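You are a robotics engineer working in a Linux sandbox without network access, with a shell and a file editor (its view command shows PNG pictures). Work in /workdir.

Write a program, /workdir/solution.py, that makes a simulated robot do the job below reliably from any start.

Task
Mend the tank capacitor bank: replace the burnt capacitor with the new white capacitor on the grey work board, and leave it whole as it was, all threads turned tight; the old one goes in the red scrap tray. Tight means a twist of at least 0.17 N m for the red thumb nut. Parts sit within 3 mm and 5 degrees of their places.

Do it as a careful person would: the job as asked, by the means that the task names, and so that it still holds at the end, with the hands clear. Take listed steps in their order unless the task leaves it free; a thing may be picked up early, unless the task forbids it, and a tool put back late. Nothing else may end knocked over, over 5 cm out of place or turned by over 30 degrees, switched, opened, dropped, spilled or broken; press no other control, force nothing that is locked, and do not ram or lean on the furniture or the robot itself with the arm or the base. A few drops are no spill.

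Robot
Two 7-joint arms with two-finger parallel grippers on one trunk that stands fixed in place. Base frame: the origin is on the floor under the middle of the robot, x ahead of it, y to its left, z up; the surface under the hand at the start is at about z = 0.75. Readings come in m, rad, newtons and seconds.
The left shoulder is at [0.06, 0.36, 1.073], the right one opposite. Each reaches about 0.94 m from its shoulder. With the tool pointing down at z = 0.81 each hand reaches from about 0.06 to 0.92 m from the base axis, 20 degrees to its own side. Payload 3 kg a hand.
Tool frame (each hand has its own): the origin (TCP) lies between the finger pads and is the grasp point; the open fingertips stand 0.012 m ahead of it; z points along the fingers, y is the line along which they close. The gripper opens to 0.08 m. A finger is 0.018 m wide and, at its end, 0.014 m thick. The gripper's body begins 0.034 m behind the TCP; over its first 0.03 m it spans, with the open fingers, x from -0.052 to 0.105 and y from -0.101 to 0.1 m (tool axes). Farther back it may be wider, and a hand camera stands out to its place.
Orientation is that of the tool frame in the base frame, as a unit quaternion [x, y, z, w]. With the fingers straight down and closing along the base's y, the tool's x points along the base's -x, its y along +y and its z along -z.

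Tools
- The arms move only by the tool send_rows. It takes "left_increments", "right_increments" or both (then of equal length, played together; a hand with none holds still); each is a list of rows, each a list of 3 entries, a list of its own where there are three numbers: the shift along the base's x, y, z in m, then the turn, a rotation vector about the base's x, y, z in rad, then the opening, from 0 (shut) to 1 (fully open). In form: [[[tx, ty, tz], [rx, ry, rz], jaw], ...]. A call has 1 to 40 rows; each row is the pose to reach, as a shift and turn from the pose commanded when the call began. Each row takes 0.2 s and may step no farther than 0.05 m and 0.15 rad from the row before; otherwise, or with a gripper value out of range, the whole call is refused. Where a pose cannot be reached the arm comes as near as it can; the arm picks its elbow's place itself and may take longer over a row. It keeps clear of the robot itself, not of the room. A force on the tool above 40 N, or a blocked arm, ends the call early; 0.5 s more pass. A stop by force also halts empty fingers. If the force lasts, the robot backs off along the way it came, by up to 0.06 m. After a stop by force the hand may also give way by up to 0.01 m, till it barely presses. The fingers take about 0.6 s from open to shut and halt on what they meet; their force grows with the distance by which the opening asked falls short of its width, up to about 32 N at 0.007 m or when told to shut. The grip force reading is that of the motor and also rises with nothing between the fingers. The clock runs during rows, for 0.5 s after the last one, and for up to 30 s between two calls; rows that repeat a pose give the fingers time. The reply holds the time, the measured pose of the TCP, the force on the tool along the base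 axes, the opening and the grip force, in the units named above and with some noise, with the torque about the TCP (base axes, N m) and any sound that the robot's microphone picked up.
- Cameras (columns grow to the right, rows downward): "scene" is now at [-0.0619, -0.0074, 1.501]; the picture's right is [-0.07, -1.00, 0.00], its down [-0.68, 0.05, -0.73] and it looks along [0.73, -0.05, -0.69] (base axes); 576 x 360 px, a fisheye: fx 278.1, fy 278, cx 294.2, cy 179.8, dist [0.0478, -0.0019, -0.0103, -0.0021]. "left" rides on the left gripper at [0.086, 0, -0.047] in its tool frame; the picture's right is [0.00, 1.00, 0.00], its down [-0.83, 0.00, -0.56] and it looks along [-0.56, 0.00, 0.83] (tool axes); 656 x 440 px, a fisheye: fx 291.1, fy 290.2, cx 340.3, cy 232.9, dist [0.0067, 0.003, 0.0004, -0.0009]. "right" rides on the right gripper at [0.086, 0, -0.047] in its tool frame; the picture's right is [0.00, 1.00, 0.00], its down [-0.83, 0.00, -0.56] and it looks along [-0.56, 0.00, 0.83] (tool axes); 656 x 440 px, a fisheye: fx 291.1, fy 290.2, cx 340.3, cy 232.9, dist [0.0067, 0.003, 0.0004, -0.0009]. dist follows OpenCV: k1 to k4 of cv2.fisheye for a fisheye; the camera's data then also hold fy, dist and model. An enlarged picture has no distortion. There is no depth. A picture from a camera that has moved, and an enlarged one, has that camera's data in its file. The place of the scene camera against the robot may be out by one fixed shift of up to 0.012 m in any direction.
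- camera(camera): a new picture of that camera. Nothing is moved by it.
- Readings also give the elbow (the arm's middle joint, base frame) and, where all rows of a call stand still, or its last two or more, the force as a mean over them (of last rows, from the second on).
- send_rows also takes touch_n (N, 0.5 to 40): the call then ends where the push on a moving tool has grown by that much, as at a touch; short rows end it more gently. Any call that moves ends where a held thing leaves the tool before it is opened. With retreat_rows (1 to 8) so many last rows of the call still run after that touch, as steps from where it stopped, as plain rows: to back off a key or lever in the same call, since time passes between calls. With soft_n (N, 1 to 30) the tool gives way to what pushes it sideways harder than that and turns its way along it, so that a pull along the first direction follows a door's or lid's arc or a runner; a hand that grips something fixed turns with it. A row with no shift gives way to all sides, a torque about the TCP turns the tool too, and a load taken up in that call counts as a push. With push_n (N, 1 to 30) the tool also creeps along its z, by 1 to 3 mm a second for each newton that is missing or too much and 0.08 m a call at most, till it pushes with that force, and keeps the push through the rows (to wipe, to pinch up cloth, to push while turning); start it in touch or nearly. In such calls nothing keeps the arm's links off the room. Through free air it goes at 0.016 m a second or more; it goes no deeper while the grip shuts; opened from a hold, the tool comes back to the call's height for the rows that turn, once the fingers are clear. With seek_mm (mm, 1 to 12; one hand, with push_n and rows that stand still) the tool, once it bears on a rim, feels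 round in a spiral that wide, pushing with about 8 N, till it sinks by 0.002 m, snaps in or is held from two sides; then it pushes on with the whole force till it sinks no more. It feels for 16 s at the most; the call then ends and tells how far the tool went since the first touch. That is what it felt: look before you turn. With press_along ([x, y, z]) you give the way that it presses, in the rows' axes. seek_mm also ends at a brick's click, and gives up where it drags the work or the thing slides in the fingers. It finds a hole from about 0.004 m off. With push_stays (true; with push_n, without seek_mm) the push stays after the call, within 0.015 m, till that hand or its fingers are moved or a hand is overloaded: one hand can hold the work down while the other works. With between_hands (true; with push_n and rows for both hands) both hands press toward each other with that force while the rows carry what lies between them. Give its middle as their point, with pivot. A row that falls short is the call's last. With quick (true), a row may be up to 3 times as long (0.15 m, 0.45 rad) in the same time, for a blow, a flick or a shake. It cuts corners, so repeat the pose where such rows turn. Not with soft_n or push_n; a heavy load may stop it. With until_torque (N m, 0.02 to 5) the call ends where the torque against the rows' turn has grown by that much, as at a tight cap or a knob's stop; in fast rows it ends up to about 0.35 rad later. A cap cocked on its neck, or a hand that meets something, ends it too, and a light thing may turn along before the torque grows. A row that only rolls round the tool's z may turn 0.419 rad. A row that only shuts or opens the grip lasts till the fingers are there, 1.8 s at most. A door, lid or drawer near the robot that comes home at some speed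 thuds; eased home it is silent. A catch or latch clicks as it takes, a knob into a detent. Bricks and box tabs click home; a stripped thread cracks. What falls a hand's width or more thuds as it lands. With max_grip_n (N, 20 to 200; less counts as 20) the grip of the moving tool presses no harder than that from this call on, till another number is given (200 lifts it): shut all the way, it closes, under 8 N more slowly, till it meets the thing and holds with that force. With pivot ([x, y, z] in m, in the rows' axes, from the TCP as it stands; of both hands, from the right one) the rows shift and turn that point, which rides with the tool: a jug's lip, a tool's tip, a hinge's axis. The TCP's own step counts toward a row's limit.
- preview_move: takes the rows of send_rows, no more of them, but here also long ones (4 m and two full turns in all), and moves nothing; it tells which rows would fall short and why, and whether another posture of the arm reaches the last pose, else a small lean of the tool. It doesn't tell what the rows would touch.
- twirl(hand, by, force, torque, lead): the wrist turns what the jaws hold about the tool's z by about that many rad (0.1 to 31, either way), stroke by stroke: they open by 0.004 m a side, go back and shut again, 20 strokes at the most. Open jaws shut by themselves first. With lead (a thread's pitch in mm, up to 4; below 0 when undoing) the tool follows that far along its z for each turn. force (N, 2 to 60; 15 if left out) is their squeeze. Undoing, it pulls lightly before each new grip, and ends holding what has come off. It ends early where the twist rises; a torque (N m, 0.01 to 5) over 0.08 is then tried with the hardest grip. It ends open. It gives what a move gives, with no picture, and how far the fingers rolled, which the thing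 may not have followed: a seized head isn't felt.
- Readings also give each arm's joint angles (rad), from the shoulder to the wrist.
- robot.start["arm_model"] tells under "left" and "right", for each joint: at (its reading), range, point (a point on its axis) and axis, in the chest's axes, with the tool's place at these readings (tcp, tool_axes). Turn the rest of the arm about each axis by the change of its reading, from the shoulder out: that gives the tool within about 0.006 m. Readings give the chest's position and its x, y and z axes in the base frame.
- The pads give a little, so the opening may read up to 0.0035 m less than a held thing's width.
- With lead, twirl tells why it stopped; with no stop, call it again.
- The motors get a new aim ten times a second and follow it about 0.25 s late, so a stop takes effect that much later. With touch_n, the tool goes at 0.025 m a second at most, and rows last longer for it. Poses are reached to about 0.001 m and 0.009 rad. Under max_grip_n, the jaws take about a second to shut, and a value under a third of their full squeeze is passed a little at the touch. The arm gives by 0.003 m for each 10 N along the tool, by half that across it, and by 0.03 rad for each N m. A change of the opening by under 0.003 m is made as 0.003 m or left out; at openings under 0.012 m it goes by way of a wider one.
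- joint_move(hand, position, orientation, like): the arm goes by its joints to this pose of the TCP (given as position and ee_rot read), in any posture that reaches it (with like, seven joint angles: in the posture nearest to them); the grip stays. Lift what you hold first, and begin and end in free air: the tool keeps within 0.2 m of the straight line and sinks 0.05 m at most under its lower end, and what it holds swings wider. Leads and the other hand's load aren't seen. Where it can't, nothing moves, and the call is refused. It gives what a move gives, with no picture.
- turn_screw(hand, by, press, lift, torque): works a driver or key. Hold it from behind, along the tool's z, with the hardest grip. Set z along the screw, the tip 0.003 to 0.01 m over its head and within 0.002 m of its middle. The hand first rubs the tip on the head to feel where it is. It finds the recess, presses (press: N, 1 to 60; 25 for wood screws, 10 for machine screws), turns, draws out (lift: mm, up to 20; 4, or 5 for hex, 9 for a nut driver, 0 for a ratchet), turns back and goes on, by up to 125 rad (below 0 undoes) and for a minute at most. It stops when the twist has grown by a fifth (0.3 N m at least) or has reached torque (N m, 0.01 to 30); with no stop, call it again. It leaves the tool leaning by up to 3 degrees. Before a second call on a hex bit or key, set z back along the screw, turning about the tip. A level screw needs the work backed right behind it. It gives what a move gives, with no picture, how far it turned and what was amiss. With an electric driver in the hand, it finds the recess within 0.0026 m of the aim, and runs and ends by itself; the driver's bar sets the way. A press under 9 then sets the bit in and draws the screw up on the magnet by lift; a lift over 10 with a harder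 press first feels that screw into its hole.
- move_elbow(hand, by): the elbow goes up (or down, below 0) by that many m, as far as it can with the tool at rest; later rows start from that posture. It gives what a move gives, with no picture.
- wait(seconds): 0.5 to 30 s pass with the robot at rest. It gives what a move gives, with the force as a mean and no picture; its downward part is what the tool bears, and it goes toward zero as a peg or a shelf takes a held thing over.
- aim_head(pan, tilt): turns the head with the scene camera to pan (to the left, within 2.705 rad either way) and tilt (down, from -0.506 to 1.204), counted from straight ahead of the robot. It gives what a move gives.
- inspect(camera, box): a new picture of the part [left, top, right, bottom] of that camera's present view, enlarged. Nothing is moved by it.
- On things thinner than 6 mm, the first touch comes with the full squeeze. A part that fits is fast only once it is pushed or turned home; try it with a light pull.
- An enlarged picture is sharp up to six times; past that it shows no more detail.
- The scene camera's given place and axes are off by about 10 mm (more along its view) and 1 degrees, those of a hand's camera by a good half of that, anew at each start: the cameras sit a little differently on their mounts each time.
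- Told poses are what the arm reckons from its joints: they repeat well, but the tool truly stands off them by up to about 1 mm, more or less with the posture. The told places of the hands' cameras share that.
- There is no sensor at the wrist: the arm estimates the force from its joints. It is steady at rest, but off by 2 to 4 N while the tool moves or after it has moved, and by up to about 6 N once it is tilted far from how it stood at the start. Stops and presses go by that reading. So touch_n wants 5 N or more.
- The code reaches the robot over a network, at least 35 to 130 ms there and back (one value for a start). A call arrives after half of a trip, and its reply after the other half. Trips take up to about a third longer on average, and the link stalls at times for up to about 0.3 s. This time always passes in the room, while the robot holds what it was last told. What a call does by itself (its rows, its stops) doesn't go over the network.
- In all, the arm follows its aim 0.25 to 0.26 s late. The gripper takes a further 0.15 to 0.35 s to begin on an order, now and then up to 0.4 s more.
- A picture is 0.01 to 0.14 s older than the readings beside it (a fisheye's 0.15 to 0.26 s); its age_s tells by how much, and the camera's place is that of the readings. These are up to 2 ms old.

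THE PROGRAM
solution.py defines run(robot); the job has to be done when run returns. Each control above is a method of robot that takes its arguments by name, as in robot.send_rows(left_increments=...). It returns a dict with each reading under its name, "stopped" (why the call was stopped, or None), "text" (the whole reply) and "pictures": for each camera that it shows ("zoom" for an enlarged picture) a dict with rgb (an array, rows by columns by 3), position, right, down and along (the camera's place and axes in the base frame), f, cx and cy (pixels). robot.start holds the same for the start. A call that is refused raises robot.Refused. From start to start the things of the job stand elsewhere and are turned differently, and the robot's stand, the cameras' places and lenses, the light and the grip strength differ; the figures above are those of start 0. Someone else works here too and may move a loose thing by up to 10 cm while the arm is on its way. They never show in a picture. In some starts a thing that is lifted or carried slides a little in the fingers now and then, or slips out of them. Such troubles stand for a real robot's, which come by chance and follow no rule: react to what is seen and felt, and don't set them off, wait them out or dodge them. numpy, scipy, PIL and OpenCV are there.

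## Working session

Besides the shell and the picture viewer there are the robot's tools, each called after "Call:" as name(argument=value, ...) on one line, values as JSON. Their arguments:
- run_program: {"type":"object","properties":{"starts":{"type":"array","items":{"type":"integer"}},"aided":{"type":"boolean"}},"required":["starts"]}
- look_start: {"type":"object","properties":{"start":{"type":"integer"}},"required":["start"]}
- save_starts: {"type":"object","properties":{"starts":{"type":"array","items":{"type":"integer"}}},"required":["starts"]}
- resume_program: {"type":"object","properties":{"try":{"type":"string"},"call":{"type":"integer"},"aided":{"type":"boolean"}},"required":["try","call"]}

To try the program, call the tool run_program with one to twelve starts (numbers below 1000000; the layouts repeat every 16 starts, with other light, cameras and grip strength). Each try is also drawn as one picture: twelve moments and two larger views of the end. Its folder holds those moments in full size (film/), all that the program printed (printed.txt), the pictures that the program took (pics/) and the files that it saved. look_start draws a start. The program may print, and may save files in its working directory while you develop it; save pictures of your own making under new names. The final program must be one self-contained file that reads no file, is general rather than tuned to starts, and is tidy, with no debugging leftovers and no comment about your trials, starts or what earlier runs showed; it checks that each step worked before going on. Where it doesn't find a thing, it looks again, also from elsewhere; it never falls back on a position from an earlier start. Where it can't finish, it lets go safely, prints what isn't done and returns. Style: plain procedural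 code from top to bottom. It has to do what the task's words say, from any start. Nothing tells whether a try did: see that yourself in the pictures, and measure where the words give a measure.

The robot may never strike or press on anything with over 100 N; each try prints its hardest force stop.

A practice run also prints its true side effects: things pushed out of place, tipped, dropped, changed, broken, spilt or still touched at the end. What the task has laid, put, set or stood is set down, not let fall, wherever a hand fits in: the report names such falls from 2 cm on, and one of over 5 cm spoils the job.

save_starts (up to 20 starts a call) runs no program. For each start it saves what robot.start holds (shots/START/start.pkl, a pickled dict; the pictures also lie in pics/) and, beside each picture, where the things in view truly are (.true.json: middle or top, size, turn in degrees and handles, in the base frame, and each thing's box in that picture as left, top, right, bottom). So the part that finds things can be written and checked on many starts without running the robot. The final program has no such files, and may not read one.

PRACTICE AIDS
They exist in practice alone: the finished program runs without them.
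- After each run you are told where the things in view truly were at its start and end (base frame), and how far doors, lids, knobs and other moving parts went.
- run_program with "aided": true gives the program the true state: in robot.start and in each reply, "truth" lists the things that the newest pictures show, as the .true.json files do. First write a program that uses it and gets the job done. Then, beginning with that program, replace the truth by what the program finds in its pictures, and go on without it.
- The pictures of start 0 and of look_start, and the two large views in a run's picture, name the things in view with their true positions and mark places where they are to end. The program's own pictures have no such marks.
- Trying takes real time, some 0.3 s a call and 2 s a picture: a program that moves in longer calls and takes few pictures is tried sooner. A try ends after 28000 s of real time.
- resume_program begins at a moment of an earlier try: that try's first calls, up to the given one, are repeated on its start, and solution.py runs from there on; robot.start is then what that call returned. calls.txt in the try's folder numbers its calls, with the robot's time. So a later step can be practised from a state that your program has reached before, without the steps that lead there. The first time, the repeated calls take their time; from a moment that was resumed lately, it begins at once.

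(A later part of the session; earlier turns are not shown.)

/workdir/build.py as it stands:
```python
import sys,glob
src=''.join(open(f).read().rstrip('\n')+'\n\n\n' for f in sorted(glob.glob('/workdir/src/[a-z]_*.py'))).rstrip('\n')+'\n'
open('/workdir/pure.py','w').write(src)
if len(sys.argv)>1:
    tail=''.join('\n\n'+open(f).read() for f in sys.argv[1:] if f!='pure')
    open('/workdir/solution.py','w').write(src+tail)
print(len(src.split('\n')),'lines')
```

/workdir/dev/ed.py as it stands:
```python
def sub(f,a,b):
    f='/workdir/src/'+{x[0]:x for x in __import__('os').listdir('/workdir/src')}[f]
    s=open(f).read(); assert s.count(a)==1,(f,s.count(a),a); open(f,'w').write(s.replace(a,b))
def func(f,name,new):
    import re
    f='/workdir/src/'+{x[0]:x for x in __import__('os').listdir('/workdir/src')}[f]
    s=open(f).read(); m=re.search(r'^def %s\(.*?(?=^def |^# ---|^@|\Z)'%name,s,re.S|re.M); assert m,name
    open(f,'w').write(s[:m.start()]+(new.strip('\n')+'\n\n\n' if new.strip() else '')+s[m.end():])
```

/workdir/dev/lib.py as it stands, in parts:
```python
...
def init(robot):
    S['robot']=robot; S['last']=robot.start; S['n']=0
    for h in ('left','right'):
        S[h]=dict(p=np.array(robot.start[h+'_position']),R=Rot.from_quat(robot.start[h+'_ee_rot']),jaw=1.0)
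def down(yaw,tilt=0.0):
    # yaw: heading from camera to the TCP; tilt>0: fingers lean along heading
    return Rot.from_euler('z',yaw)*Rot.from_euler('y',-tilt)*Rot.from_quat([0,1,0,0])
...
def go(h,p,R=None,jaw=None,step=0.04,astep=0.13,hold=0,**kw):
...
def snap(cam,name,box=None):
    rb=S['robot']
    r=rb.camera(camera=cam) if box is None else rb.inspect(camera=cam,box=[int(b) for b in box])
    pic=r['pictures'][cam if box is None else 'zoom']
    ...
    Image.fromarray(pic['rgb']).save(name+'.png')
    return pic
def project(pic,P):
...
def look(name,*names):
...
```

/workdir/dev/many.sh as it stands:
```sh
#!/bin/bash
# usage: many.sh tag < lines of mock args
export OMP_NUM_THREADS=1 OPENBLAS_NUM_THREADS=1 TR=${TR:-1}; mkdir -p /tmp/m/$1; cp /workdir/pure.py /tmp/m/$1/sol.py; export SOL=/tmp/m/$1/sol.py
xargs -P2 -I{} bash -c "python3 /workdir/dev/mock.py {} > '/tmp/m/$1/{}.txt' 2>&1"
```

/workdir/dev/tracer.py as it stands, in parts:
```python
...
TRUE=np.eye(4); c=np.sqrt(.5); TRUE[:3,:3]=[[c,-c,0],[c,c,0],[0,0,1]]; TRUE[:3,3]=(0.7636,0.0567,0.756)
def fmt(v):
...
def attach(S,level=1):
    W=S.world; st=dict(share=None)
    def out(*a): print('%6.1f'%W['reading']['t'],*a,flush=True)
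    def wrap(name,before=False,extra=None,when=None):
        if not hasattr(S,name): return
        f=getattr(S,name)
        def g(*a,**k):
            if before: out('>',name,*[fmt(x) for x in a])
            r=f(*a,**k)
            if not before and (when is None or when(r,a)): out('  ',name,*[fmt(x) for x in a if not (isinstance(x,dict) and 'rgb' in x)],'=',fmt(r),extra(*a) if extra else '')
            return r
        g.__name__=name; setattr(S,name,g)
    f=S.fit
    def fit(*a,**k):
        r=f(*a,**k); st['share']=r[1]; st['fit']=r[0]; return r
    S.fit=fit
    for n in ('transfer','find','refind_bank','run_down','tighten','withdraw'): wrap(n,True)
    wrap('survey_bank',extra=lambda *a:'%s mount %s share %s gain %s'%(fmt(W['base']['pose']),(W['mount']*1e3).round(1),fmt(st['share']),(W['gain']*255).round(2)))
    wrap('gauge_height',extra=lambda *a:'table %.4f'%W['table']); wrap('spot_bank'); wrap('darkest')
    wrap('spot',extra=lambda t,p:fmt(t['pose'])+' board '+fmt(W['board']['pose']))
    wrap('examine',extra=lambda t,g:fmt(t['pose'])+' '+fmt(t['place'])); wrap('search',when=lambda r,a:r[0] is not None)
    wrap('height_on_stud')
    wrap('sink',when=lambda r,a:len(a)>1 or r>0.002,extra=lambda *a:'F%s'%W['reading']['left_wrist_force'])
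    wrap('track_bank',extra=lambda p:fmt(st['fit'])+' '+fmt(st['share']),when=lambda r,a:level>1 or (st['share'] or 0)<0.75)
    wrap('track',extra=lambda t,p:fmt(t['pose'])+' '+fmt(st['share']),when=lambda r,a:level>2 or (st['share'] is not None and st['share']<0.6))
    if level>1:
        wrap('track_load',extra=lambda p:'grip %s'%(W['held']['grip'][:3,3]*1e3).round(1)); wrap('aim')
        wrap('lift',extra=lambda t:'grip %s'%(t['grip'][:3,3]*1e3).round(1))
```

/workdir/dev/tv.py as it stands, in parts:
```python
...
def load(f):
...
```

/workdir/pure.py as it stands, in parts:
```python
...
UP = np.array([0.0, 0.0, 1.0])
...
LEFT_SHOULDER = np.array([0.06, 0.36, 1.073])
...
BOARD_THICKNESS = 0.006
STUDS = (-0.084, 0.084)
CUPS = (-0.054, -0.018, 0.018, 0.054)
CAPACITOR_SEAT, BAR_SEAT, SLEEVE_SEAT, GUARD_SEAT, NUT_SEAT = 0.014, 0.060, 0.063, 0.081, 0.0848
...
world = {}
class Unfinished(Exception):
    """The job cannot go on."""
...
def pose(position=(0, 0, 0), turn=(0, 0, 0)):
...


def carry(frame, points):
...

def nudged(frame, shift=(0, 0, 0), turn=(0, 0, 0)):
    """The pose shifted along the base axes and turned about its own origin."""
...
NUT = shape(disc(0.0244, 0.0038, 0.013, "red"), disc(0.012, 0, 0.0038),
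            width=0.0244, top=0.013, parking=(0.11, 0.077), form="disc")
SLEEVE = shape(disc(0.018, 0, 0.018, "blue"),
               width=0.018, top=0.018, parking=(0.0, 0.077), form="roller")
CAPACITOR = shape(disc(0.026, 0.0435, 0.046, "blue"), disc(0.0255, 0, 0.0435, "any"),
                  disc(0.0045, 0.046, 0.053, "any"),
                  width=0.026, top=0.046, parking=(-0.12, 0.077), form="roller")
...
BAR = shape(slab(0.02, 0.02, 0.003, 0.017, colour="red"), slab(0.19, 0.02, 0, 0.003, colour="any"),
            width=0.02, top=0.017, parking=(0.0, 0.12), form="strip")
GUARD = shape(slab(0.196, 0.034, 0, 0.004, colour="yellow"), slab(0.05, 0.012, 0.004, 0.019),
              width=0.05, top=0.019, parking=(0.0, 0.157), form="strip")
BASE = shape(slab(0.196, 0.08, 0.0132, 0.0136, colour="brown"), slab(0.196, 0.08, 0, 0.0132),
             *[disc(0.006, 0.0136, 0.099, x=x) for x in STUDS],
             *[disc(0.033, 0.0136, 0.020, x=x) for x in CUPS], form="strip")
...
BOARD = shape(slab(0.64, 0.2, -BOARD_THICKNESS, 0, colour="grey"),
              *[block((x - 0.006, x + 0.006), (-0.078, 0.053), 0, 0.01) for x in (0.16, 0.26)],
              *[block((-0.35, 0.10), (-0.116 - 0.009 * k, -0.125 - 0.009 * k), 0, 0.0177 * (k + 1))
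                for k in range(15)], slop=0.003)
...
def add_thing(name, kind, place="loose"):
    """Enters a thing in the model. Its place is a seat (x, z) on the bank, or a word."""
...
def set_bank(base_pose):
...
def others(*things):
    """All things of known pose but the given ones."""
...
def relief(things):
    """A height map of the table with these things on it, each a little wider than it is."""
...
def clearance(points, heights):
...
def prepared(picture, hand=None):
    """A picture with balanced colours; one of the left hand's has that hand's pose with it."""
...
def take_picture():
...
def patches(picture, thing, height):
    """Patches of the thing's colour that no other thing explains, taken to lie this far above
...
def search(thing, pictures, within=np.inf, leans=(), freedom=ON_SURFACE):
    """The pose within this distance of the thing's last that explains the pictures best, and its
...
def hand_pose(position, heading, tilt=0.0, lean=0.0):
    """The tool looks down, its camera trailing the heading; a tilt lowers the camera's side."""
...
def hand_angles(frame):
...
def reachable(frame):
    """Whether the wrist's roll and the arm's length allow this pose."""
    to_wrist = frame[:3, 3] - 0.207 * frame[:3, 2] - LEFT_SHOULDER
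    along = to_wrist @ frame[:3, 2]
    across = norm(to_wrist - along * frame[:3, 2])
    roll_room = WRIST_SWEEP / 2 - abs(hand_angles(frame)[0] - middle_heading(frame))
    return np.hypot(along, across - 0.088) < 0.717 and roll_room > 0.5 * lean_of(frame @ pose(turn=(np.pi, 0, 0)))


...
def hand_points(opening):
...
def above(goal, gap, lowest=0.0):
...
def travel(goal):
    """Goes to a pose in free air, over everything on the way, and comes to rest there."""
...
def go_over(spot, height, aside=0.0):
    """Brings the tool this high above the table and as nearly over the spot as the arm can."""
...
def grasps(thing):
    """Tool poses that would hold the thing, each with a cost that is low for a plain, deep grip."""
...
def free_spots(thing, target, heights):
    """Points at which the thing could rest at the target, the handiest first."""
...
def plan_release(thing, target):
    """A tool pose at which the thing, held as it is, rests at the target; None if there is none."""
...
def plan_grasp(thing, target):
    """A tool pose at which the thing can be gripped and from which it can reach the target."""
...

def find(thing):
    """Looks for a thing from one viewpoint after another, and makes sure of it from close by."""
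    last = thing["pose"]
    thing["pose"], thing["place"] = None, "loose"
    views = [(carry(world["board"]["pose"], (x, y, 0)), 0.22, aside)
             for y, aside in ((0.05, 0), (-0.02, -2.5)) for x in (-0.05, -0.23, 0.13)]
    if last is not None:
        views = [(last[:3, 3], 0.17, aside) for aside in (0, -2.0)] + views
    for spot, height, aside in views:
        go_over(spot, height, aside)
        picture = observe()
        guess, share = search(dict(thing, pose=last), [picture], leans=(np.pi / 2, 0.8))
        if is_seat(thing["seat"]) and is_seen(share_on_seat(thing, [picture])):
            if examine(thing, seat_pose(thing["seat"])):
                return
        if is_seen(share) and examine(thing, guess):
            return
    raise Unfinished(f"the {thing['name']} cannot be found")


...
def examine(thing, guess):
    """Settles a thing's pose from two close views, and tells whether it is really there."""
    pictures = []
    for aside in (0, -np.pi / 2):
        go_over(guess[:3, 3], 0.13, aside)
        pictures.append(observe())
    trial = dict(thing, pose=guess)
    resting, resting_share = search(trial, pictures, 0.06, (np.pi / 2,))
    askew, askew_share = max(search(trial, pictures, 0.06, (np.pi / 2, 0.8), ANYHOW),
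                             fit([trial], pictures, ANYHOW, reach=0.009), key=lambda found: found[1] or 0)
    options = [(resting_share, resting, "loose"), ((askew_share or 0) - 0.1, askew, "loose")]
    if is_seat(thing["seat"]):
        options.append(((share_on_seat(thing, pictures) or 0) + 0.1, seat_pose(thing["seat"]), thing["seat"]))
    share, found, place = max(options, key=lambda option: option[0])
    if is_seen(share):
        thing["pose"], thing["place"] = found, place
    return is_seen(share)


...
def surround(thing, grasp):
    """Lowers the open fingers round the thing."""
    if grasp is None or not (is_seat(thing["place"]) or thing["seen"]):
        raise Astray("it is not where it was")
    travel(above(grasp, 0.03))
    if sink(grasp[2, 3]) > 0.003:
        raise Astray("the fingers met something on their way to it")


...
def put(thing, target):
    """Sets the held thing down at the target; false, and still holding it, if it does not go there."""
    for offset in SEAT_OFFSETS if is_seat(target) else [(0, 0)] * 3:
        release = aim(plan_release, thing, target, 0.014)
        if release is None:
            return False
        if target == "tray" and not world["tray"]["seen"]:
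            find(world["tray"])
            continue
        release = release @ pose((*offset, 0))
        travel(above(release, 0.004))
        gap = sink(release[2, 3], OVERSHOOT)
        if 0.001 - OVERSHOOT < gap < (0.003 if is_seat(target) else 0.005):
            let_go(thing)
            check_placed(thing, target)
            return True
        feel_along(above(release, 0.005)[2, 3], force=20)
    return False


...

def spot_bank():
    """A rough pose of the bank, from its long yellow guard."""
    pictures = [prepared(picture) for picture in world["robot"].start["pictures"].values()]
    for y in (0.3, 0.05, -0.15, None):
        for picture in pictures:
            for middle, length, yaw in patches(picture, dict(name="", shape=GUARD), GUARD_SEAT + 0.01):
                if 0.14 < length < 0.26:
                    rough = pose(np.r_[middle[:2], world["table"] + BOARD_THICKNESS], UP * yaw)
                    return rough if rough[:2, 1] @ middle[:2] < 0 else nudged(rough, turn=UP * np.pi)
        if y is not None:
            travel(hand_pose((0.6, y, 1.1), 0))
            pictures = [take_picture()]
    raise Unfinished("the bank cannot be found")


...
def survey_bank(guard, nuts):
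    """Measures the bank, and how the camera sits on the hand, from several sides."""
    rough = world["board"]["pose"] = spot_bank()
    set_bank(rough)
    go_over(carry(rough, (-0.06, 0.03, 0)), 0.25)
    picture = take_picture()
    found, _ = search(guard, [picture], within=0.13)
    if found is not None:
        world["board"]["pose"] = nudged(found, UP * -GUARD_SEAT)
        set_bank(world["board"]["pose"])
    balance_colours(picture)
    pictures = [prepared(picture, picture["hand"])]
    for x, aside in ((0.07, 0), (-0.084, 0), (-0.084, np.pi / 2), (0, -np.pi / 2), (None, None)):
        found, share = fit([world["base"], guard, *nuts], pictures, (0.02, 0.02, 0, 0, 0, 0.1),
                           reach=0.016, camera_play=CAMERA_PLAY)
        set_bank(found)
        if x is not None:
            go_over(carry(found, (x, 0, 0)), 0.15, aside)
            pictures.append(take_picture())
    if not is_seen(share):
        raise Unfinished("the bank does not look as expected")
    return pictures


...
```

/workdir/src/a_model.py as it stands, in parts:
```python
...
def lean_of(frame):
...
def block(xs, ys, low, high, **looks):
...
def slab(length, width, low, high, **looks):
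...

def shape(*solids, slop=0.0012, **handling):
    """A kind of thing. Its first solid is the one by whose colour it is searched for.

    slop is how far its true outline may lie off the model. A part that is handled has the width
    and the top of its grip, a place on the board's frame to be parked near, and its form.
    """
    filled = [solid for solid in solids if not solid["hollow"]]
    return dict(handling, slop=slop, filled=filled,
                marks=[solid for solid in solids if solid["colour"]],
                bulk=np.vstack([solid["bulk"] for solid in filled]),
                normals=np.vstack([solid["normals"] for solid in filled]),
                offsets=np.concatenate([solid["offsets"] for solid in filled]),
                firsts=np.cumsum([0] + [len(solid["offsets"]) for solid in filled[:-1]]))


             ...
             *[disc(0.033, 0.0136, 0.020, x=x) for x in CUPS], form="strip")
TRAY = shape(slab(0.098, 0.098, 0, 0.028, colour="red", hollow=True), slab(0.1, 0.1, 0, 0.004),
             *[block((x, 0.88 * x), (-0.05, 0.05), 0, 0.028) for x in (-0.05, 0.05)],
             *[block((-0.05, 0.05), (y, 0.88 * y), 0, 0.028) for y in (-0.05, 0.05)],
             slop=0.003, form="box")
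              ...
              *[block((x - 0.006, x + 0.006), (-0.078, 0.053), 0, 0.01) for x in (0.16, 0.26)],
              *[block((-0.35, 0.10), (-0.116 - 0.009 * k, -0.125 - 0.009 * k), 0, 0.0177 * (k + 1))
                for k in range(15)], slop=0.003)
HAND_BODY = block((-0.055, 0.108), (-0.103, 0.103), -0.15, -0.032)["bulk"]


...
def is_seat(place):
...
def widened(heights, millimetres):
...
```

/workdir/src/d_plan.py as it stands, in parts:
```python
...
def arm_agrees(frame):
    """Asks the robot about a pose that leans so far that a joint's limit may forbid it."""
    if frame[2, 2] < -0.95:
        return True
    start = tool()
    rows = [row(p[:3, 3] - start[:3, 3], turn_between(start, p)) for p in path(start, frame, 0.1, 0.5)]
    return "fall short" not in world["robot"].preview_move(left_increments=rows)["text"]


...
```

```bash
cd /workdir && python3 - <<'E'
exec(open('/workdir/dev/ed.py').read())
func('g','spot_bank','''
def bank_in(pictures):
    """A rough pose of the bank, from the long yellow patch of its guard; None if there is none."""
    for picture in pictures:
        for middle, length, yaw in patches(picture, dict(name="", shape=GUARD), GUARD_SEAT + 0.007):
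            if 0.14 < length < 0.26:
                rough = pose(np.r_[middle[:2], world["table"] + BOARD_THICKNESS], UP * yaw)
                return rough if rough[:2, 1] @ middle[:2] < 0 else nudged(rough, turn=UP * np.pi)
    return None


def overview():
    """Finds the bank from afar, then from above, and gives the picture from above."""
    pictures = [prepared(picture) for picture in world["robot"].start["pictures"].values()]
    for y in (0.3, 0.05, -0.15, 0.15):
        world["board"]["pose"] = bank_in(pictures)
        if world["board"]["pose"] is not None:
            go_over(carry(world["board"]["pose"], (-0.06, 0.03, 0)), 0.25)
            picture = take_picture()
            rough = world["board"]["pose"] = bank_in([picture])
            if rough is not None:
                set_bank(rough)
                return picture
        travel(hand_pose((0.6, y, 1.1), 0))
        pictures = [take_picture()]
    raise Unfinished("the bank cannot be found")
''')
sub('g','''    rough = world["board"]["pose"] = spot_bank()
    set_bank(rough)
    go_over(carry(rough, (-0.06, 0.03, 0)), 0.25)
    picture = take_picture()
    found, _ = search(guard, [picture], within=0.13)
    if found is not None:
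        world["board"]["pose"] = nudged(found, UP * -GUARD_SEAT)
        set_bank(world["board"]["pose"])
    balance_colours''','''    picture = overview()
    balance_colours''')
E
sed -i "s/wrap('spot_bank')/wrap('bank_in')/" dev/tracer.py; python3 build.py
cat > dev/t10.py <<'E'
exec(open('/workdir/pure.py').read())
import time,sys
exec(open('/workdir/dev/tracer.py').read().split('def attach')[0])
class R:
    def preview_move(**k): return dict(text='ok')
def setup(cap,stage):
    world.clear(); world.update(robot=R,reading=dict(left_position=(0.7,0.05,0.9),left_ee_rot=(0,1,0,0),left_opening=0.04),things=[],held=None,table=0.75)
    world['board']=add_thing('board',BOARD,'fixed'); world['base']=add_thing('base',BASE,'fixed'); world['board']['pose']=TRUE
    T={}
    for i,x in enumerate(CUPS):
        if i!=1 or stage<2: T['cap%d'%i]=add_thing('cap%d'%i,CAPACITOR,(x,CAPACITOR_SEAT))
    T['bar']=add_thing('bar',BAR,(0,BAR_SEAT)); T['guard']=add_thing('guard',GUARD,(0,GUARD_SEAT))
    for i,x in enumerate(STUDS): T['s%d'%i]=add_thing('s%d'%i,SLEEVE,(x,SLEEVE_SEAT)); T['n%d'%i]=add_thing('n%d'%i,NUT,(x,NUT_SEAT))
    set_bank(TRUE)
    T['new']=add_thing('new',CAPACITOR); T['new']['pose']=TRUE@pose((cap[0],-cap[1],0))
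    def park(n,x,y,z=0): T[n]['place']='parked'; T[n]['pose']=TRUE@pose((x,y,z))
    park('n0',.112,.077); park('n1',.176,.077)
    if stage: park('guard',0,.157,-.006); park('bar',0,.12,-.006); park('s0',0,.077); park('s1',-.048,.077)
    return T
if __name__=='__main__':
    T=setup((-.142,-.068),0); g=T['guard']; bare=relief(others(g)); sp=free_spots(g,'parked',bare); print([carry(inv(TRUE),s).round(3) for s in sp[:4]],len(sp))
    G=plan_grasp(g,'parked'); print(fmt(G)); g['grip']=inv(G)@g['pose']; print(fmt(plan_release(g,'parked')))
    for cap in ((.016,.078),(-.115,.087)):
        T=setup(cap,2); n=T['new']; H=relief(others(n)); res=[]
        for c,G in grasps(n):
            cl=clearance(carry(G,hand_points(0.038)),H); to=G[:3,3]-0.207*G[:3,2]-LEFT_SHOULDER; al=to@G[:3,2]; r=np.hypot(al,norm(to-al*G[:3,2])-0.088)
            res.append((min(cl,0.717-r),cl,r,reachable(G),np.degrees(hand_angles(G)[0]),hand_angles(G)[1],(inv(G)@n['pose'])[2,3]))
        print(cap); print(np.array(sorted(res,reverse=True)[:8]).round(4))
E
python3 dev/t10.py
```

```text
1286 lines
[array([ 0.   ,  0.157, -0.006]), array([-0.016,  0.157, -0.006]), array([ 0.016,  0.157, -0.006]), array([-0.032,  0.157, -0.006])] 60
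<0.0 0.0 98.5 y90.0 l0.0>
<0.0 157.0 11.5 y90.0 l0.0>
(0.016, 0.078)
[[ 3.500e-03  3.500e-03  7.059e-01  0.000e+00 -2.250e+02 -3.000e-01
   4.810e-02]
 [ 1.000e-04  1.000e-04  7.069e-01  0.000e+00 -2.250e+02 -3.000e-01
   4.550e-02]
 [-1.800e-03 -1.800e-03  6.944e-01  0.000e+00 -2.250e+02 -3.800e-01
   4.720e-02]
 [-4.200e-03 -4.200e-03  6.956e-01  0.000e+00 -2.250e+02 -3.800e-01
   4.460e-02]
 [-6.700e-03 -6.700e-03  6.969e-01  0.000e+00 -2.250e+02 -3.800e-01
   4.190e-02]
 [-9.000e-03 -9.000e-03  6.981e-01  0.000e+00 -2.250e+02 -3.800e-01
   3.940e-02]
 [-1.720e-02 -1.720e-02  7.080e-01  0.000e+00 -2.250e+02 -3.000e-01
   4.280e-02]
 [-1.960e-02 -1.960e-02  7.187e-01  0.000e+00 -2.250e+02 -2.200e-01
   4.890e-02]]
(-0.115, 0.087)
[[-5.200e-03 -5.200e-03  6.636e-01  1.000e+00 -2.250e+02 -3.800e-01
   4.720e-02]
 [-7.700e-03 -7.700e-03  6.649e-01  1.000e+00 -2.250e+02 -3.800e-01
   4.460e-02]
 [-1.020e-02 -1.020e-02  6.663e-01  1.000e+00 -2.250e+02 -3.800e-01
   4.190e-02]
 [-1.360e-02 -1.360e-02  6.755e-01  1.000e+00 -2.250e+02 -3.000e-01
   4.810e-02]
 [-1.430e-02 -1.430e-02  6.676e-01  1.000e+00 -2.250e+02 -3.800e-01
   3.940e-02]
 [-1.720e-02 -1.720e-02  7.310e-01  0.000e+00 -4.500e+01 -0.000e+00
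   4.980e-02]
 [-1.980e-02 -1.980e-02  7.312e-01  0.000e+00 -4.500e+01 -0.000e+00
   4.720e-02]
 [-2.250e-02 -2.250e-02  7.314e-01  0.000e+00 -4.500e+01 -0.000e+00
   4.450e-02]]
```

```bash
cd /workdir && ls runs/007_start2/film | head -20; python3 -c "
from PIL import Image; import glob
fs=sorted(glob.glob('runs/007_start2/film/*.png'))+sorted(glob.glob('runs/007_start2/film/*.jpg')); print([Image.open(f).size for f in fs])
ims=[Image.open(f).convert('RGB') for f in fs]; w,h=ims[1].size
M=Image.new('RGB',(2*w,2*h))
for k,i in enumerate((1,4,6,9)): M.paste(ims[i],((k%2)*w,(k//2)*h))
M.save('m.png')"
```

```text
00_0s.png
01_27s.png
02_68s.png
03_102s.png
04_136s.png
05_170s.png
06_228s.png
07_288s.png
08_356s.png
09_442s.png
10_573s.png
11_684s.png
[(640, 400), (640, 400), (640, 400), (640, 400), (640, 400), (640, 400), (640, 400), (640, 400), (640, 400), (640, 400), (640, 400), (640, 400)]
```

View /workdir/m.png

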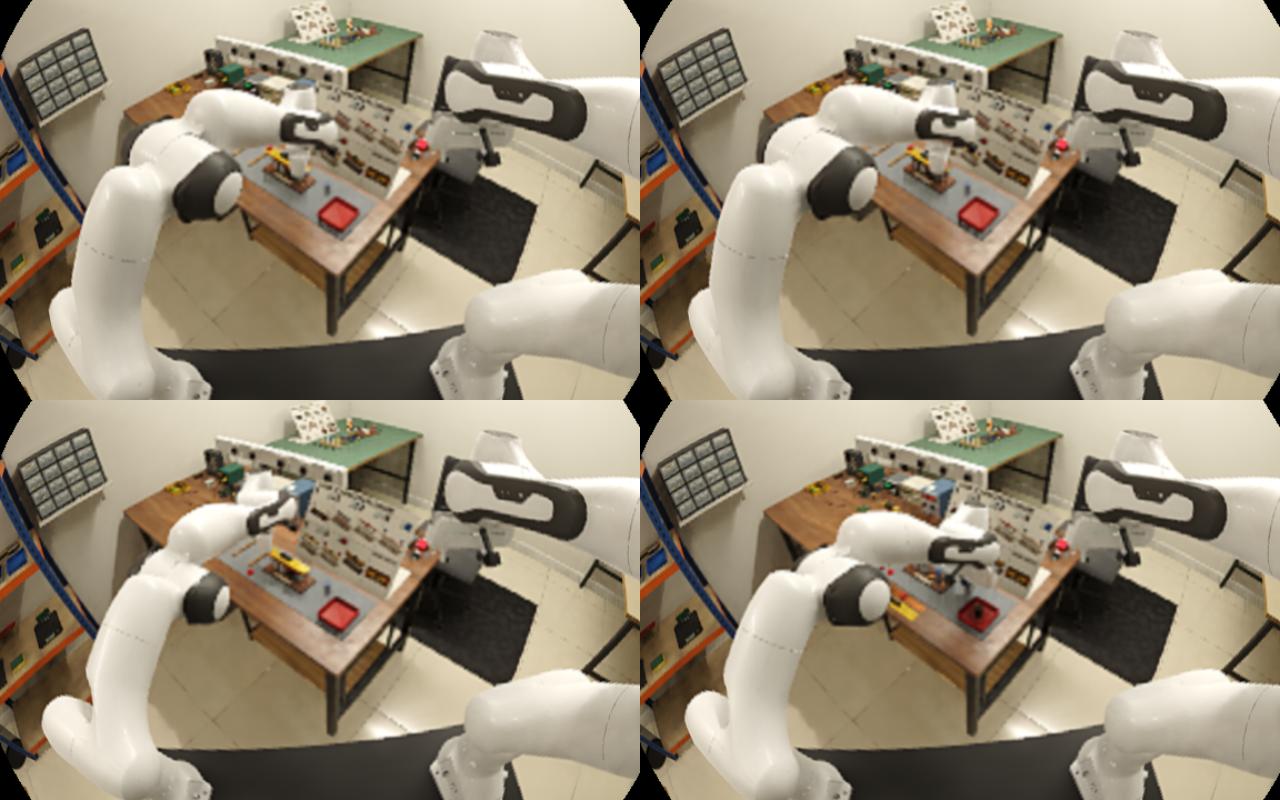

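```bash
cd /workdir && cat > dev/e9.py <<'E'
def run(robot):
    init(robot); out=sys.stdout; sys.stdout=open('log.txt','w')
    go('right',[0.42,-0.36,1.1],step=0.05)
    robot.aim_head(pan=0.0,tilt=0.45)
    poses={'side':((0.55,0.0,1.15),down(-np.pi/2)),'front':((0.55,0.0,1.15),down(-np.pi)),'back':((0.55,0.0,1.15),down(0)),'below':((0.45,0.0,1.3),down(0,-1.3))}
    for name in ('back','side','front','side','back','below'):
        p,R=poses[name]
        r=go('left',p,R,0.5,step=0.05,hold=2)
        pic=snap('scene','s_'+name); 
        u,v=project(pic,np.array(r['left_position'])+Rot.from_quat(r['left_ee_rot']).apply([0.02,0,-0.06]))
        snap('scene','z_'+name,[u-90,v-65,u+90,v+65]); pickle.dump({k:v for k,v in r.items() if k!='pictures'},open('r_'+name+'.pkl','wb'))
    sys.stdout.flush(); sys.stdout=out
E
(cat dev/lib.py; echo "import sys"; cat dev/e9.py) > solution.py
```

```text
(no output)
```

Call:
run_program(starts=[2], aided=true)

```text
start 2: the program ran to its end; ended at 25 s after 20 calls; force stops 0; side effects: none; picture: runs/011_start2/film.png
truly, at the start (base frame, m): white capacitor middle [0.802, 0.095, 0.796], turned -135.0 degrees; white capacitor middle [0.776, 0.069, 0.796], turned -135.0 degrees; white capacitor middle [0.667, -0.073, 0.782], turned 123.0 degrees; white capacitor middle [0.725, 0.019, 0.796], turned -135.0 degrees; copper bus bar middle [0.764, 0.057, 0.824], turned -135.0 degrees; blue spacer sleeve middle [0.704, -0.003, 0.828], turned -135.0 degrees; yellow guard middle [0.764, 0.057, 0.846], turned -135.0 degrees; red thumb nut middle [0.823, 0.116, 0.847], turned -135.0 degrees; red thumb nut middle [0.704, -0.003, 0.847], turned -135.0 degrees; burnt capacitor middle [0.751, 0.044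, 0.796], turned -135.0 degrees; red scrap tray top [0.559, -0.099, 0.76], turned -135.0 degrees; red scrap tray middle [0.559, -0.099, 0.77], turned -135.0 degrees; tank bank leaflet middle [0.827, -0.183, 0.883], turned -135.0 degrees
truly, at the end (base frame, m): white capacitor middle [0.802, 0.095, 0.796], turned -135.0 degrees; white capacitor middle [0.776, 0.069, 0.796], turned -135.0 degrees; white capacitor middle [0.667, -0.073, 0.782], turned 123.0 degrees; white capacitor middle [0.725, 0.019, 0.796], turned -135.0 degrees; copper bus bar middle [0.764, 0.057, 0.824], turned -135.0 degrees; blue spacer sleeve middle [0.704, -0.003, 0.828], turned -135.0 degrees; yellow guard middle [0.764, 0.057, 0.846], turned -135.0 degrees; red thumb nut middle [0.823, 0.116, 0.847], turned -135.0 degrees; red thumb nut middle [0.704, -0.003, 0.847], turned -135.0 degrees; burnt capacitor middle [0.751, 0.044, 0.796], turned -135.0 degrees; red scrap tray top [0.559, -0.099, 0.76], turned -135.0 degrees; red scrap tray middle [0.559, -0.099, 0.77], turned -135.0 degrees
```

```bash
cd /workdir && grep "^go" runs/011_start2/log.txt | cut -c1-120; python3 -c "
import pickle,numpy as np,cv2
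from PIL import Image
from scipy.spatial.transform import Rotation as Rot
exec(open('dev/lib.py').read())
ims=[]
for n in ('side','front','back','below'):
    p=pickle.load(open(f'runs/011_start2/z_{n}.pkl','rb'))[0]; r=pickle.load(open(f'runs/011_start2/r_{n}.pkl','rb'))
    im=cv2.resize(p['rgb'],(700,int(700*p['rgb'].shape[0]/p['rgb'].shape[1])),interpolation=cv2.INTER_CUBIC); k=700/p['rgb'].shape[1]
    R=Rot.from_quat(r['left_ee_rot']); P=np.array(r['left_position'])
    box=[(-.052,-.101,-.034),(.105,-.101,-.034),(.105,.1,-.034),(-.052,.1,-.034)]
    cv2.polylines(im,[(project(p,P+R.apply(box))*k).astype(np.int32)],True,(255,0,255),1)
    for q in ((0,0,0),(.086,0,-.047)): cv2.circle(im,tuple((project(p,P+R.apply(q))*k).astype(int)),3,(0,255,0),-1)
    ims.append(im); print(im.shape)
h=min(i.shape[0] for i in ims); ims=[i[:h] for i in ims]
Image.fromarray(np.vstack([np.hstack(ims[:2]),np.hstack(ims[2:])])).save('m.png')"
```

```text
go right [ 0.42 -0.36  1.1 ] -> [0.4193, -0.3605, 1.0999] [1.0, 2.9, -2.8] None t 1.4
go left [0.55 0.   1.15] -> [0.55, -0.0, 1.1504] [-1.4, -1.0, -1.3] None t 4.9
go left [0.55 0.   1.15] -> [0.5499, 0.0003, 1.1502] [-2.8, 0.2, 0.3] None t 9.0
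go left [0.55 0.   1.15] -> [0.5501, -0.0001, 1.1505] [-0.6, -0.5, -0.2] None t 13.0
go left [0.55 0.   1.15] -> [0.5503, 0.0002, 1.15] [-2.9, 2.0, 0.4] None t 17.1
go left [0.55 0.   1.15] -> [0.5497, 0.0003, 1.1507] [0.4, 1.6, 0.1] None t 21.1
go left [0.45 0.   1.3 ] -> [0.45, 0.0001, 1.3009] [0.1, -2.8, -3.2] None t 24.6
(700, 700, 3)
(700, 700, 3)
(700, 700, 3)
(700, 700, 3)
```

View /workdir/m.png

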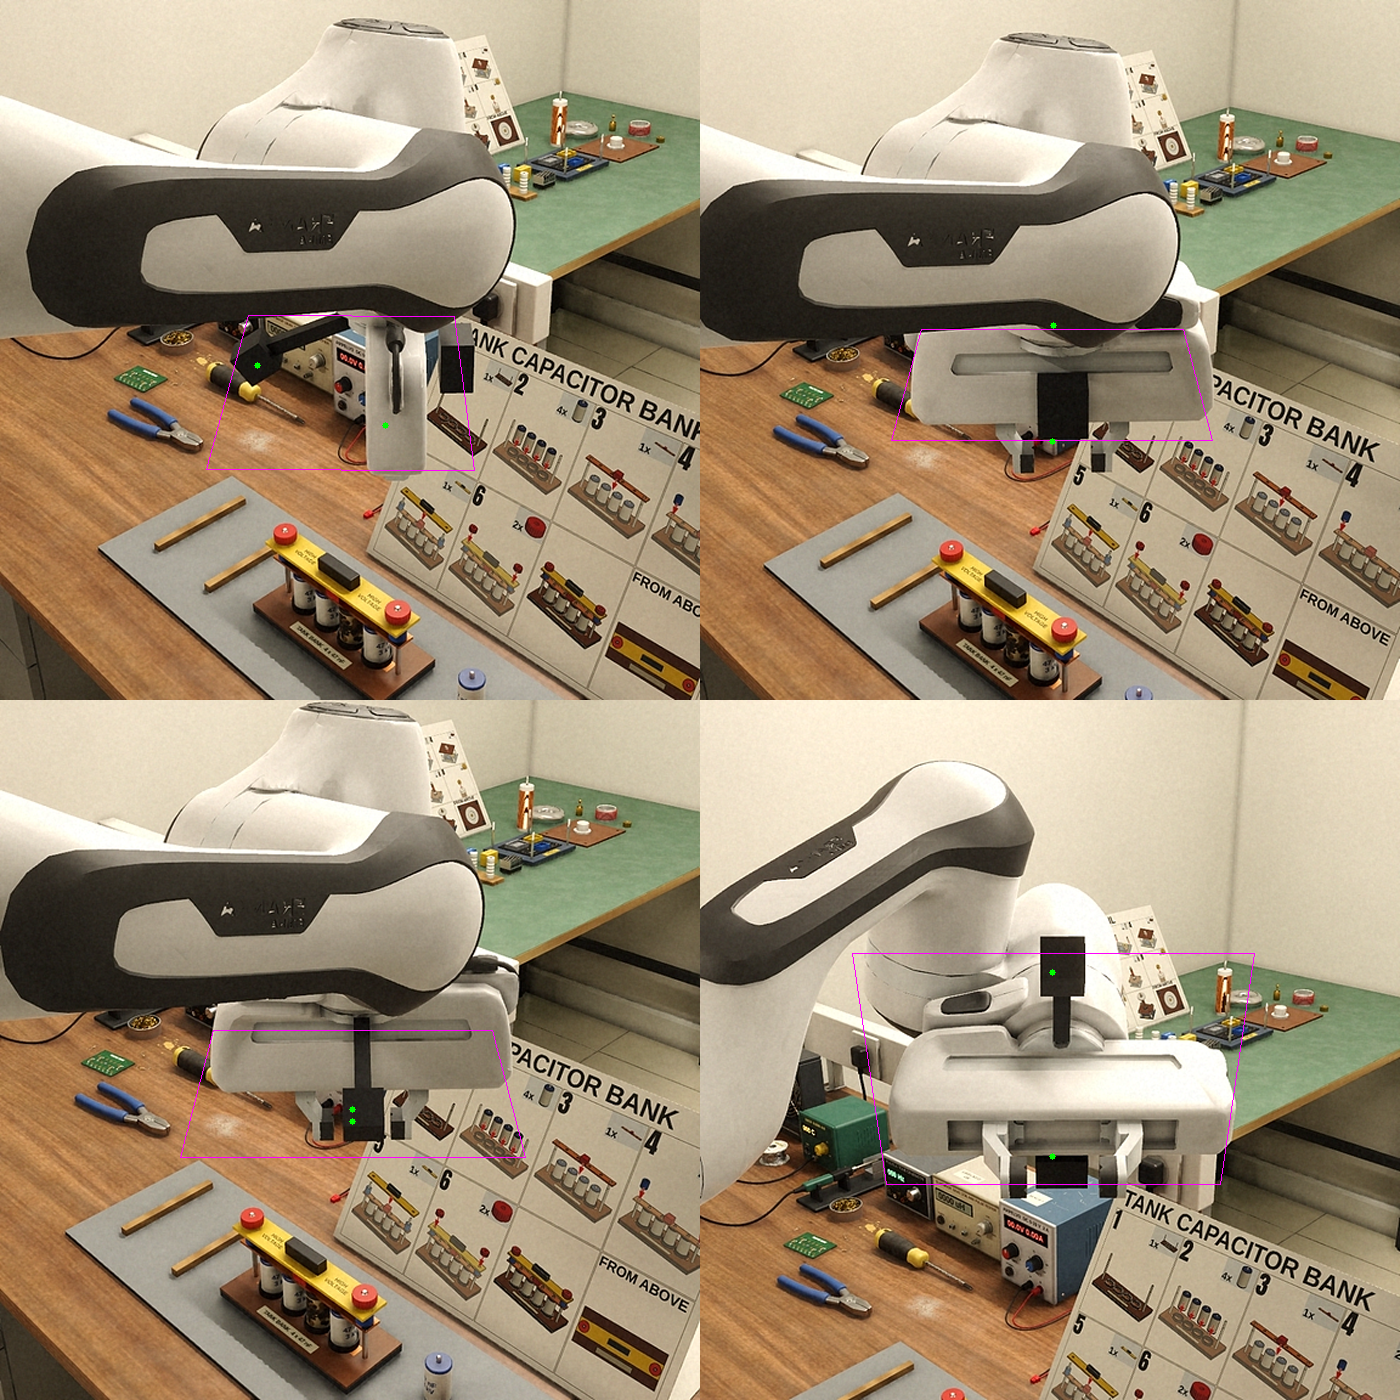

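```bash
cd /workdir && python3 - <<'E'
exec(open('/workdir/dev/ed.py').read())
sub('a','''(-0.116 - 0.009 * k, -0.125 - 0.009 * k), 0, 0.0177 * (k + 1))
''','''(-0.116 - 0.009 * k, -0.125 - 0.009 * k), 0, 0.012 + 0.0177 * k)
''')
sub('a','''HAND_BODY = block((-0.055, 0.108), (-0.103, 0.103), -0.15, -0.032)["bulk"]
''','''# In the tool's frame: the gripper's body, its camera, the box opposite that, and the wrist.
HAND_BODY = np.vstack([skin((-0.033, -0.104, -0.10), (0.033, 0.104, -0.034), 0.006),
                       skin((0.033, -0.021, -0.10), (0.108, 0.021, -0.032), 0.006),
                       skin((-0.055, -0.02, -0.10), (-0.033, 0.02, -0.032), 0.006),
                       skin((-0.09, -0.09, -0.2), (0.09, 0.09, -0.10), 0.02)])
''')
sub('a','''def shape(*solids''','''def skin(lows, highs, step):
    """Points all over a box but for its face of least z."""
    spans = [np.linspace(low, high, int((high - low) / step) + 2) for low, high in zip(lows, highs)]
    grid = np.stack(np.meshgrid(*spans), -1).reshape(-1, 3)
    return grid[(grid == highs).any(1) | (grid == lows)[:, :2].any(1)]


def shape(*solids''')
sub('c','roll_room > 0.5 * lean_of(frame @ pose(turn=(np.pi, 0, 0)))','roll_room > 0.5 * (np.pi - lean_of(frame)) - 0.1')
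E
python3 build.py; cat >> dev/t10.py <<'E'
    caps=[(-.023,-.071),(.016,.078),(-.16,.023),(-.211,.043),(.066,-.085),(-.238,.066),(-.173,-.058),(-.146,-.028),(-.136,-.019),(-.144,-.026),(.056,-.072),(.004,-.081),(-.07,-.071),(-.142,-.068),(-.115,.087),(-.18,.075)]
    def show(G,t): a=hand_angles(G); H=relief(others(t)); return 'h%4.0f t%5.2f grip %.1f clear %s'%(np.degrees(a[0]),a[1],(inv(G)@t['pose'])[2,3]*1e3,[round(clearance(carry(G,hand_points(0.038)),widened(H,r))*1e3) for r in (0,2,4,7)])
    T=setup(caps[2],1); G=plan_grasp(T['cap1'],'parked'); print('burnt',show(G,T['cap1']))
    for k,cap in enumerate(caps):
        T=setup(cap,2); n=T['new']
        if cap[1]<-0.06 and abs(cap[0])<0.08: T['s0']['pose']=T['s1']['pose']=None
        t0=time.time(); G=plan_grasp(n,(CUPS[1],CAPACITOR_SEAT)); dt=time.time()-t0
        if G is None: print(k,None,dt); continue
        s=show(G,n); n['grip']=inv(G)@n['pose']; Rl=plan_release(n,(CUPS[1],CAPACITOR_SEAT)); n['pose']=Rl@n['grip']; print(k,s,'|',show(Rl,n),'%.1fs'%dt)
E
python3 dev/t10.py | tail -17
```

```text
1297 lines
burnt h-105 t-0.00 grip 42.0 clear [21, 21, 21, 6]
0 h -45 t-0.00 grip 42.0 clear [30, 30, 30, 14] | h-105 t-0.00 grip 42.0 clear [21, 21, 21, 6] 0.1s
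1 None 0.5014431476593018
2 h -75 t-0.00 grip 42.0 clear [30, 30, 30, 30] | h-105 t-0.00 grip 42.0 clear [21, 21, 21, 6] 0.1s
3 h -45 t-0.00 grip 42.0 clear [30, 30, 30, 30] | h-105 t-0.00 grip 42.0 clear [21, 21, 21, 6] 0.1s
4 h -45 t-0.00 grip 42.0 clear [17, 17, 17, 17] | h-105 t-0.00 grip 42.0 clear [21, 21, 21, 6] 0.1s
5 h -45 t-0.00 grip 42.0 clear [30, 30, 30, 30] | h-105 t-0.00 grip 42.0 clear [21, 21, 21, 6] 0.1s
6 h -45 t-0.00 grip 42.0 clear [30, 30, 30, 30] | h-105 t-0.00 grip 42.0 clear [21, 21, 21, 6] 0.1s
7 h -15 t-0.00 grip 42.0 clear [30, 30, 30, 30] | h-105 t-0.00 grip 42.0 clear [21, 21, 21, 6] 0.1s
8 h -15 t 0.08 grip 41.9 clear [29, 29, 17, 17] | h  15 t 0.08 grip 41.9 clear [21, 18, 18, 5] 0.1s
9 h -15 t-0.00 grip 42.0 clear [30, 30, 30, 30] | h-105 t-0.00 grip 42.0 clear [21, 21, 21, 6] 0.1s
10 h -45 t-0.00 grip 42.0 clear [30, 30, 14, 14] | h-105 t-0.00 grip 42.0 clear [21, 21, 21, 6] 0.1s
11 h -45 t-0.00 grip 42.0 clear [30, 30, 30, 30] | h-105 t-0.00 grip 42.0 clear [21, 21, 21, 6] 0.1s
12 h -45 t-0.00 grip 42.0 clear [30, 14, 14, 14] | h-105 t-0.00 grip 42.0 clear [21, 21, 21, 6] 0.1s
13 h -45 t-0.00 grip 42.0 clear [30, 30, 30, 30] | h-105 t-0.00 grip 42.0 clear [21, 21, 21, 6] 0.1s
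14 h -45 t 0.08 grip 41.9 clear [29, 29, 13, -32] | h  15 t 0.08 grip 41.9 clear [21, 18, 18, 5] 0.1s
15 h -45 t-0.00 grip 42.0 clear [30, 30, 24, 24] | h-105 t-0.00 grip 42.0 clear [21, 21, 21, 6] 0.1s
```

```bash
cd /workdir && python3 - <<'E'
exec(open('/workdir/dev/ed.py').read())
sub('c','0.5 * (np.pi - lean_of(frame)) - 0.1','0.5 * (np.pi - lean_of(frame)) - 0.2')
sub('d','if frame[2, 2] < -0.95:','if lean_of(frame) > np.pi - 0.2:')
E
python3 build.py; python3 dev/t10.py | tail -36 | head -22; TR=2 python3 dev/mock.py 5 5 slide 2>&1 | sed -n '/transfer burnt/,/transfer new/p' | head -20 | cut -c1-150
```

```text
1297 lines
(0.016, 0.078)
[[ 3.500e-03  3.500e-03  7.059e-01  1.000e+00 -2.250e+02 -3.000e-01
   4.810e-02]
 [ 1.300e-03  7.300e-03  7.157e-01  0.000e+00  1.050e+02 -3.800e-01
   4.720e-02]
 [ 1.100e-03  1.100e-03  7.069e-01  1.000e+00 -2.250e+02 -3.000e-01
   4.550e-02]
 [ 4.000e-04  4.900e-03  7.166e-01  0.000e+00  1.050e+02 -3.800e-01
   4.460e-02]
 [-5.000e-04  4.000e-04  7.175e-01  0.000e+00  1.050e+02 -3.800e-01
   4.190e-02]
 [-1.000e-03 -1.000e-03  7.161e-01  1.000e+00 -3.000e+01  2.200e-01
   4.890e-02]
 [-1.800e-03 -1.800e-03  7.029e-01  0.000e+00 -2.400e+02 -3.800e-01
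   4.720e-02]
 [-1.800e-03 -1.800e-03  6.944e-01  1.000e+00 -2.250e+02 -3.800e-01
   4.720e-02]]
(-0.115, 0.087)
[[ 3.510e-02  3.510e-02  6.744e-01  1.000e+00 -3.000e+01  3.000e-01
   4.810e-02]
 [ 3.430e-02  3.430e-02  6.755e-01  1.000e+00 -4.500e+01  3.000e-01
   4.810e-02]
 295.0 > transfer burnt capacitor tray
 298.8    track_bank = True <0.5 0.1 -0.1 y0.0 l0.0> 0.9357
 298.8    aim plan_grasp burnt capacitor tray 0.05 = <-17.5 0.1 55.9 y30.0 l0.0> 
   [mock 303] pick 7 burnt grip [-0.1 -0.  41.9] heading -105 tilt 0.00
 304.9    lift burnt capacitor = None grip [-0.1  0.  42. ]
 309.3    track_load = None grip [-0.1 -0.  42.1]
 309.3    aim plan_release burnt capacitor tray 0.014 = <-191.8 47.3 46.0 y90.0 l0.0> 
   [mock 312] touch ['tray']
 312.2    sink 0.802 0.008 = -0.0002609 F[0.0, -0.2, 0.0]
   [mock 313] release burnt [-192.   48.    4.] fall -0.2 lean 0.00
 315.1 > transfer new capacitor (-0.018,0.014)Traceback (most recent call last):
  File "/workdir/dev/t10.py", line 35, in <module>
    t0=time.time(); G=plan_grasp(n,(CUPS[1],CAPACITOR_SEAT)); dt=time.time()-t0
                      ~~~~~~~~~~^^^^^^^^^^^^^^^^^^^^^^^^^^^^
  File "<string>", line 775, in plan_grasp
  File "<string>", line 759, in release_at
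  File "<string>", line 673, in arm_agrees
  File "<string>", line 561, in row
KeyError: 'opening'
```

```bash
cd /workdir && python3 - <<'E'
exec(open('/workdir/dev/ed.py').read())
sub('a','''hollow=True), slab(0.1, 0.1, 0, 0.004),
             *[block((x, 0.88 * x), (-0.05, 0.05), 0, 0.028) for x in (-0.05, 0.05)],
             *[block((-0.05, 0.05), (y, 0.88 * y), 0, 0.028) for y in (-0.05, 0.05)],''','''hollow=True), slab(0.098, 0.098, 0, 0.004),
             *[block((x, 0.9 * x), (-0.049, 0.049), 0, 0.028) for x in (-0.049, 0.049)],
             *[block((-0.049, 0.049), (y, 0.9 * y), 0, 0.028) for y in (-0.049, 0.049)],''')
sub('e','''        thing["pose"], thing["place"] = found, place
''','''        thing.update(pose=found, place=place, examined=True)
''')
sub('e','''def find(thing):''','''def is_sure_of(thing):
    """Whether a thing's pose has just been borne out, by the last picture or by a close look."""
    return thing.pop("examined", False) or thing["seen"] or is_seat(thing["place"])


def find(thing):''')
sub('f','if grasp is None or not (is_seat(thing["place"]) or thing["seen"]):','if grasp is None or not is_sure_of(thing):')
sub('f','not world["tray"]["seen"]','not is_sure_of(world["tray"])')
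E
sed -i 's/held=None,table=0.75/held=None,opening=0.04,table=0.75/' dev/t10.py; python3 build.py; for n in $(seq 0 15); do echo "$n $n slide"; done | dev/many.sh a; cd /tmp/m/a; grep -H "VERDICT\|Stopped\|Looking\|CRASH\|REACH\|Error\|> find" *.txt | cut -c1-150
```

```text
1302 lines
0 0 slide.txt:VERDICT ok t 711 own cpu 12 pictures 59
1 1 slide.txt:   [mock 346] OUT OF REACH [0.796 0.028 0.85 ] [-2.02 -0.3   0.  ]
1 1 slide.txt:   [mock 347] OUT OF REACH [0.796 0.028 0.85 ] [-2.02 -0.3   0.  ]
1 1 slide.txt:   [mock 347] OUT OF REACH [0.796 0.028 0.85 ] [-2.02 -0.3   0.  ]
1 1 slide.txt:   [mock 350] OUT OF REACH [0.796 0.028 0.851] [-2.02 -0.3   0.  ]
1 1 slide.txt:   [mock 351] OUT OF REACH [0.796 0.028 0.851] [-2.02 -0.3   0.  ]
1 1 slide.txt:Stopped: the hand cannot get to where it is needed. Not done: fitting the new capacitor, putting the bank together, tightening the nuts.
1 1 slide.txt:VERDICT ['bar', 'guard', 'sleeve0', 'nut0', 'sleeve1', 'nut1', 'new'] t 367 own cpu 9 pictures 34
10 10 slide.txt:   [mock 424] CRASH ['guard'] [0.765 0.056 0.853]
10 10 slide.txt:VERDICT ok t 716 own cpu 11 pictures 58
11 11 slide.txt:VERDICT ok t 710 own cpu 11 pictures 60
12 12 slide.txt:VERDICT ok t 700 own cpu 11 pictures 56
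13 13 slide.txt:VERDICT ok t 697 own cpu 10 pictures 55
14 14 slide.txt:VERDICT ok t 698 own cpu 10 pictures 56
15 15 slide.txt:VERDICT ok t 696 own cpu 10 pictures 55
2 2 slide.txt:VERDICT ok t 698 own cpu 11 pictures 56
3 3 slide.txt:VERDICT ok t 696 own cpu 10 pictures 55
4 4 slide.txt:VERDICT ok t 706 own cpu 11 pictures 57
5 5 slide.txt:VERDICT ok t 700 own cpu 10 pictures 55
6 6 slide.txt:VERDICT ok t 711 own cpu 11 pictures 58
7 7 slide.txt:VERDICT ok t 700 own cpu 11 pictures 55
8 8 slide.txt:VERDICT ok t 707 own cpu 11 pictures 58
9 9 slide.txt:VERDICT ok t 698 own cpu 11 pictures 55
```

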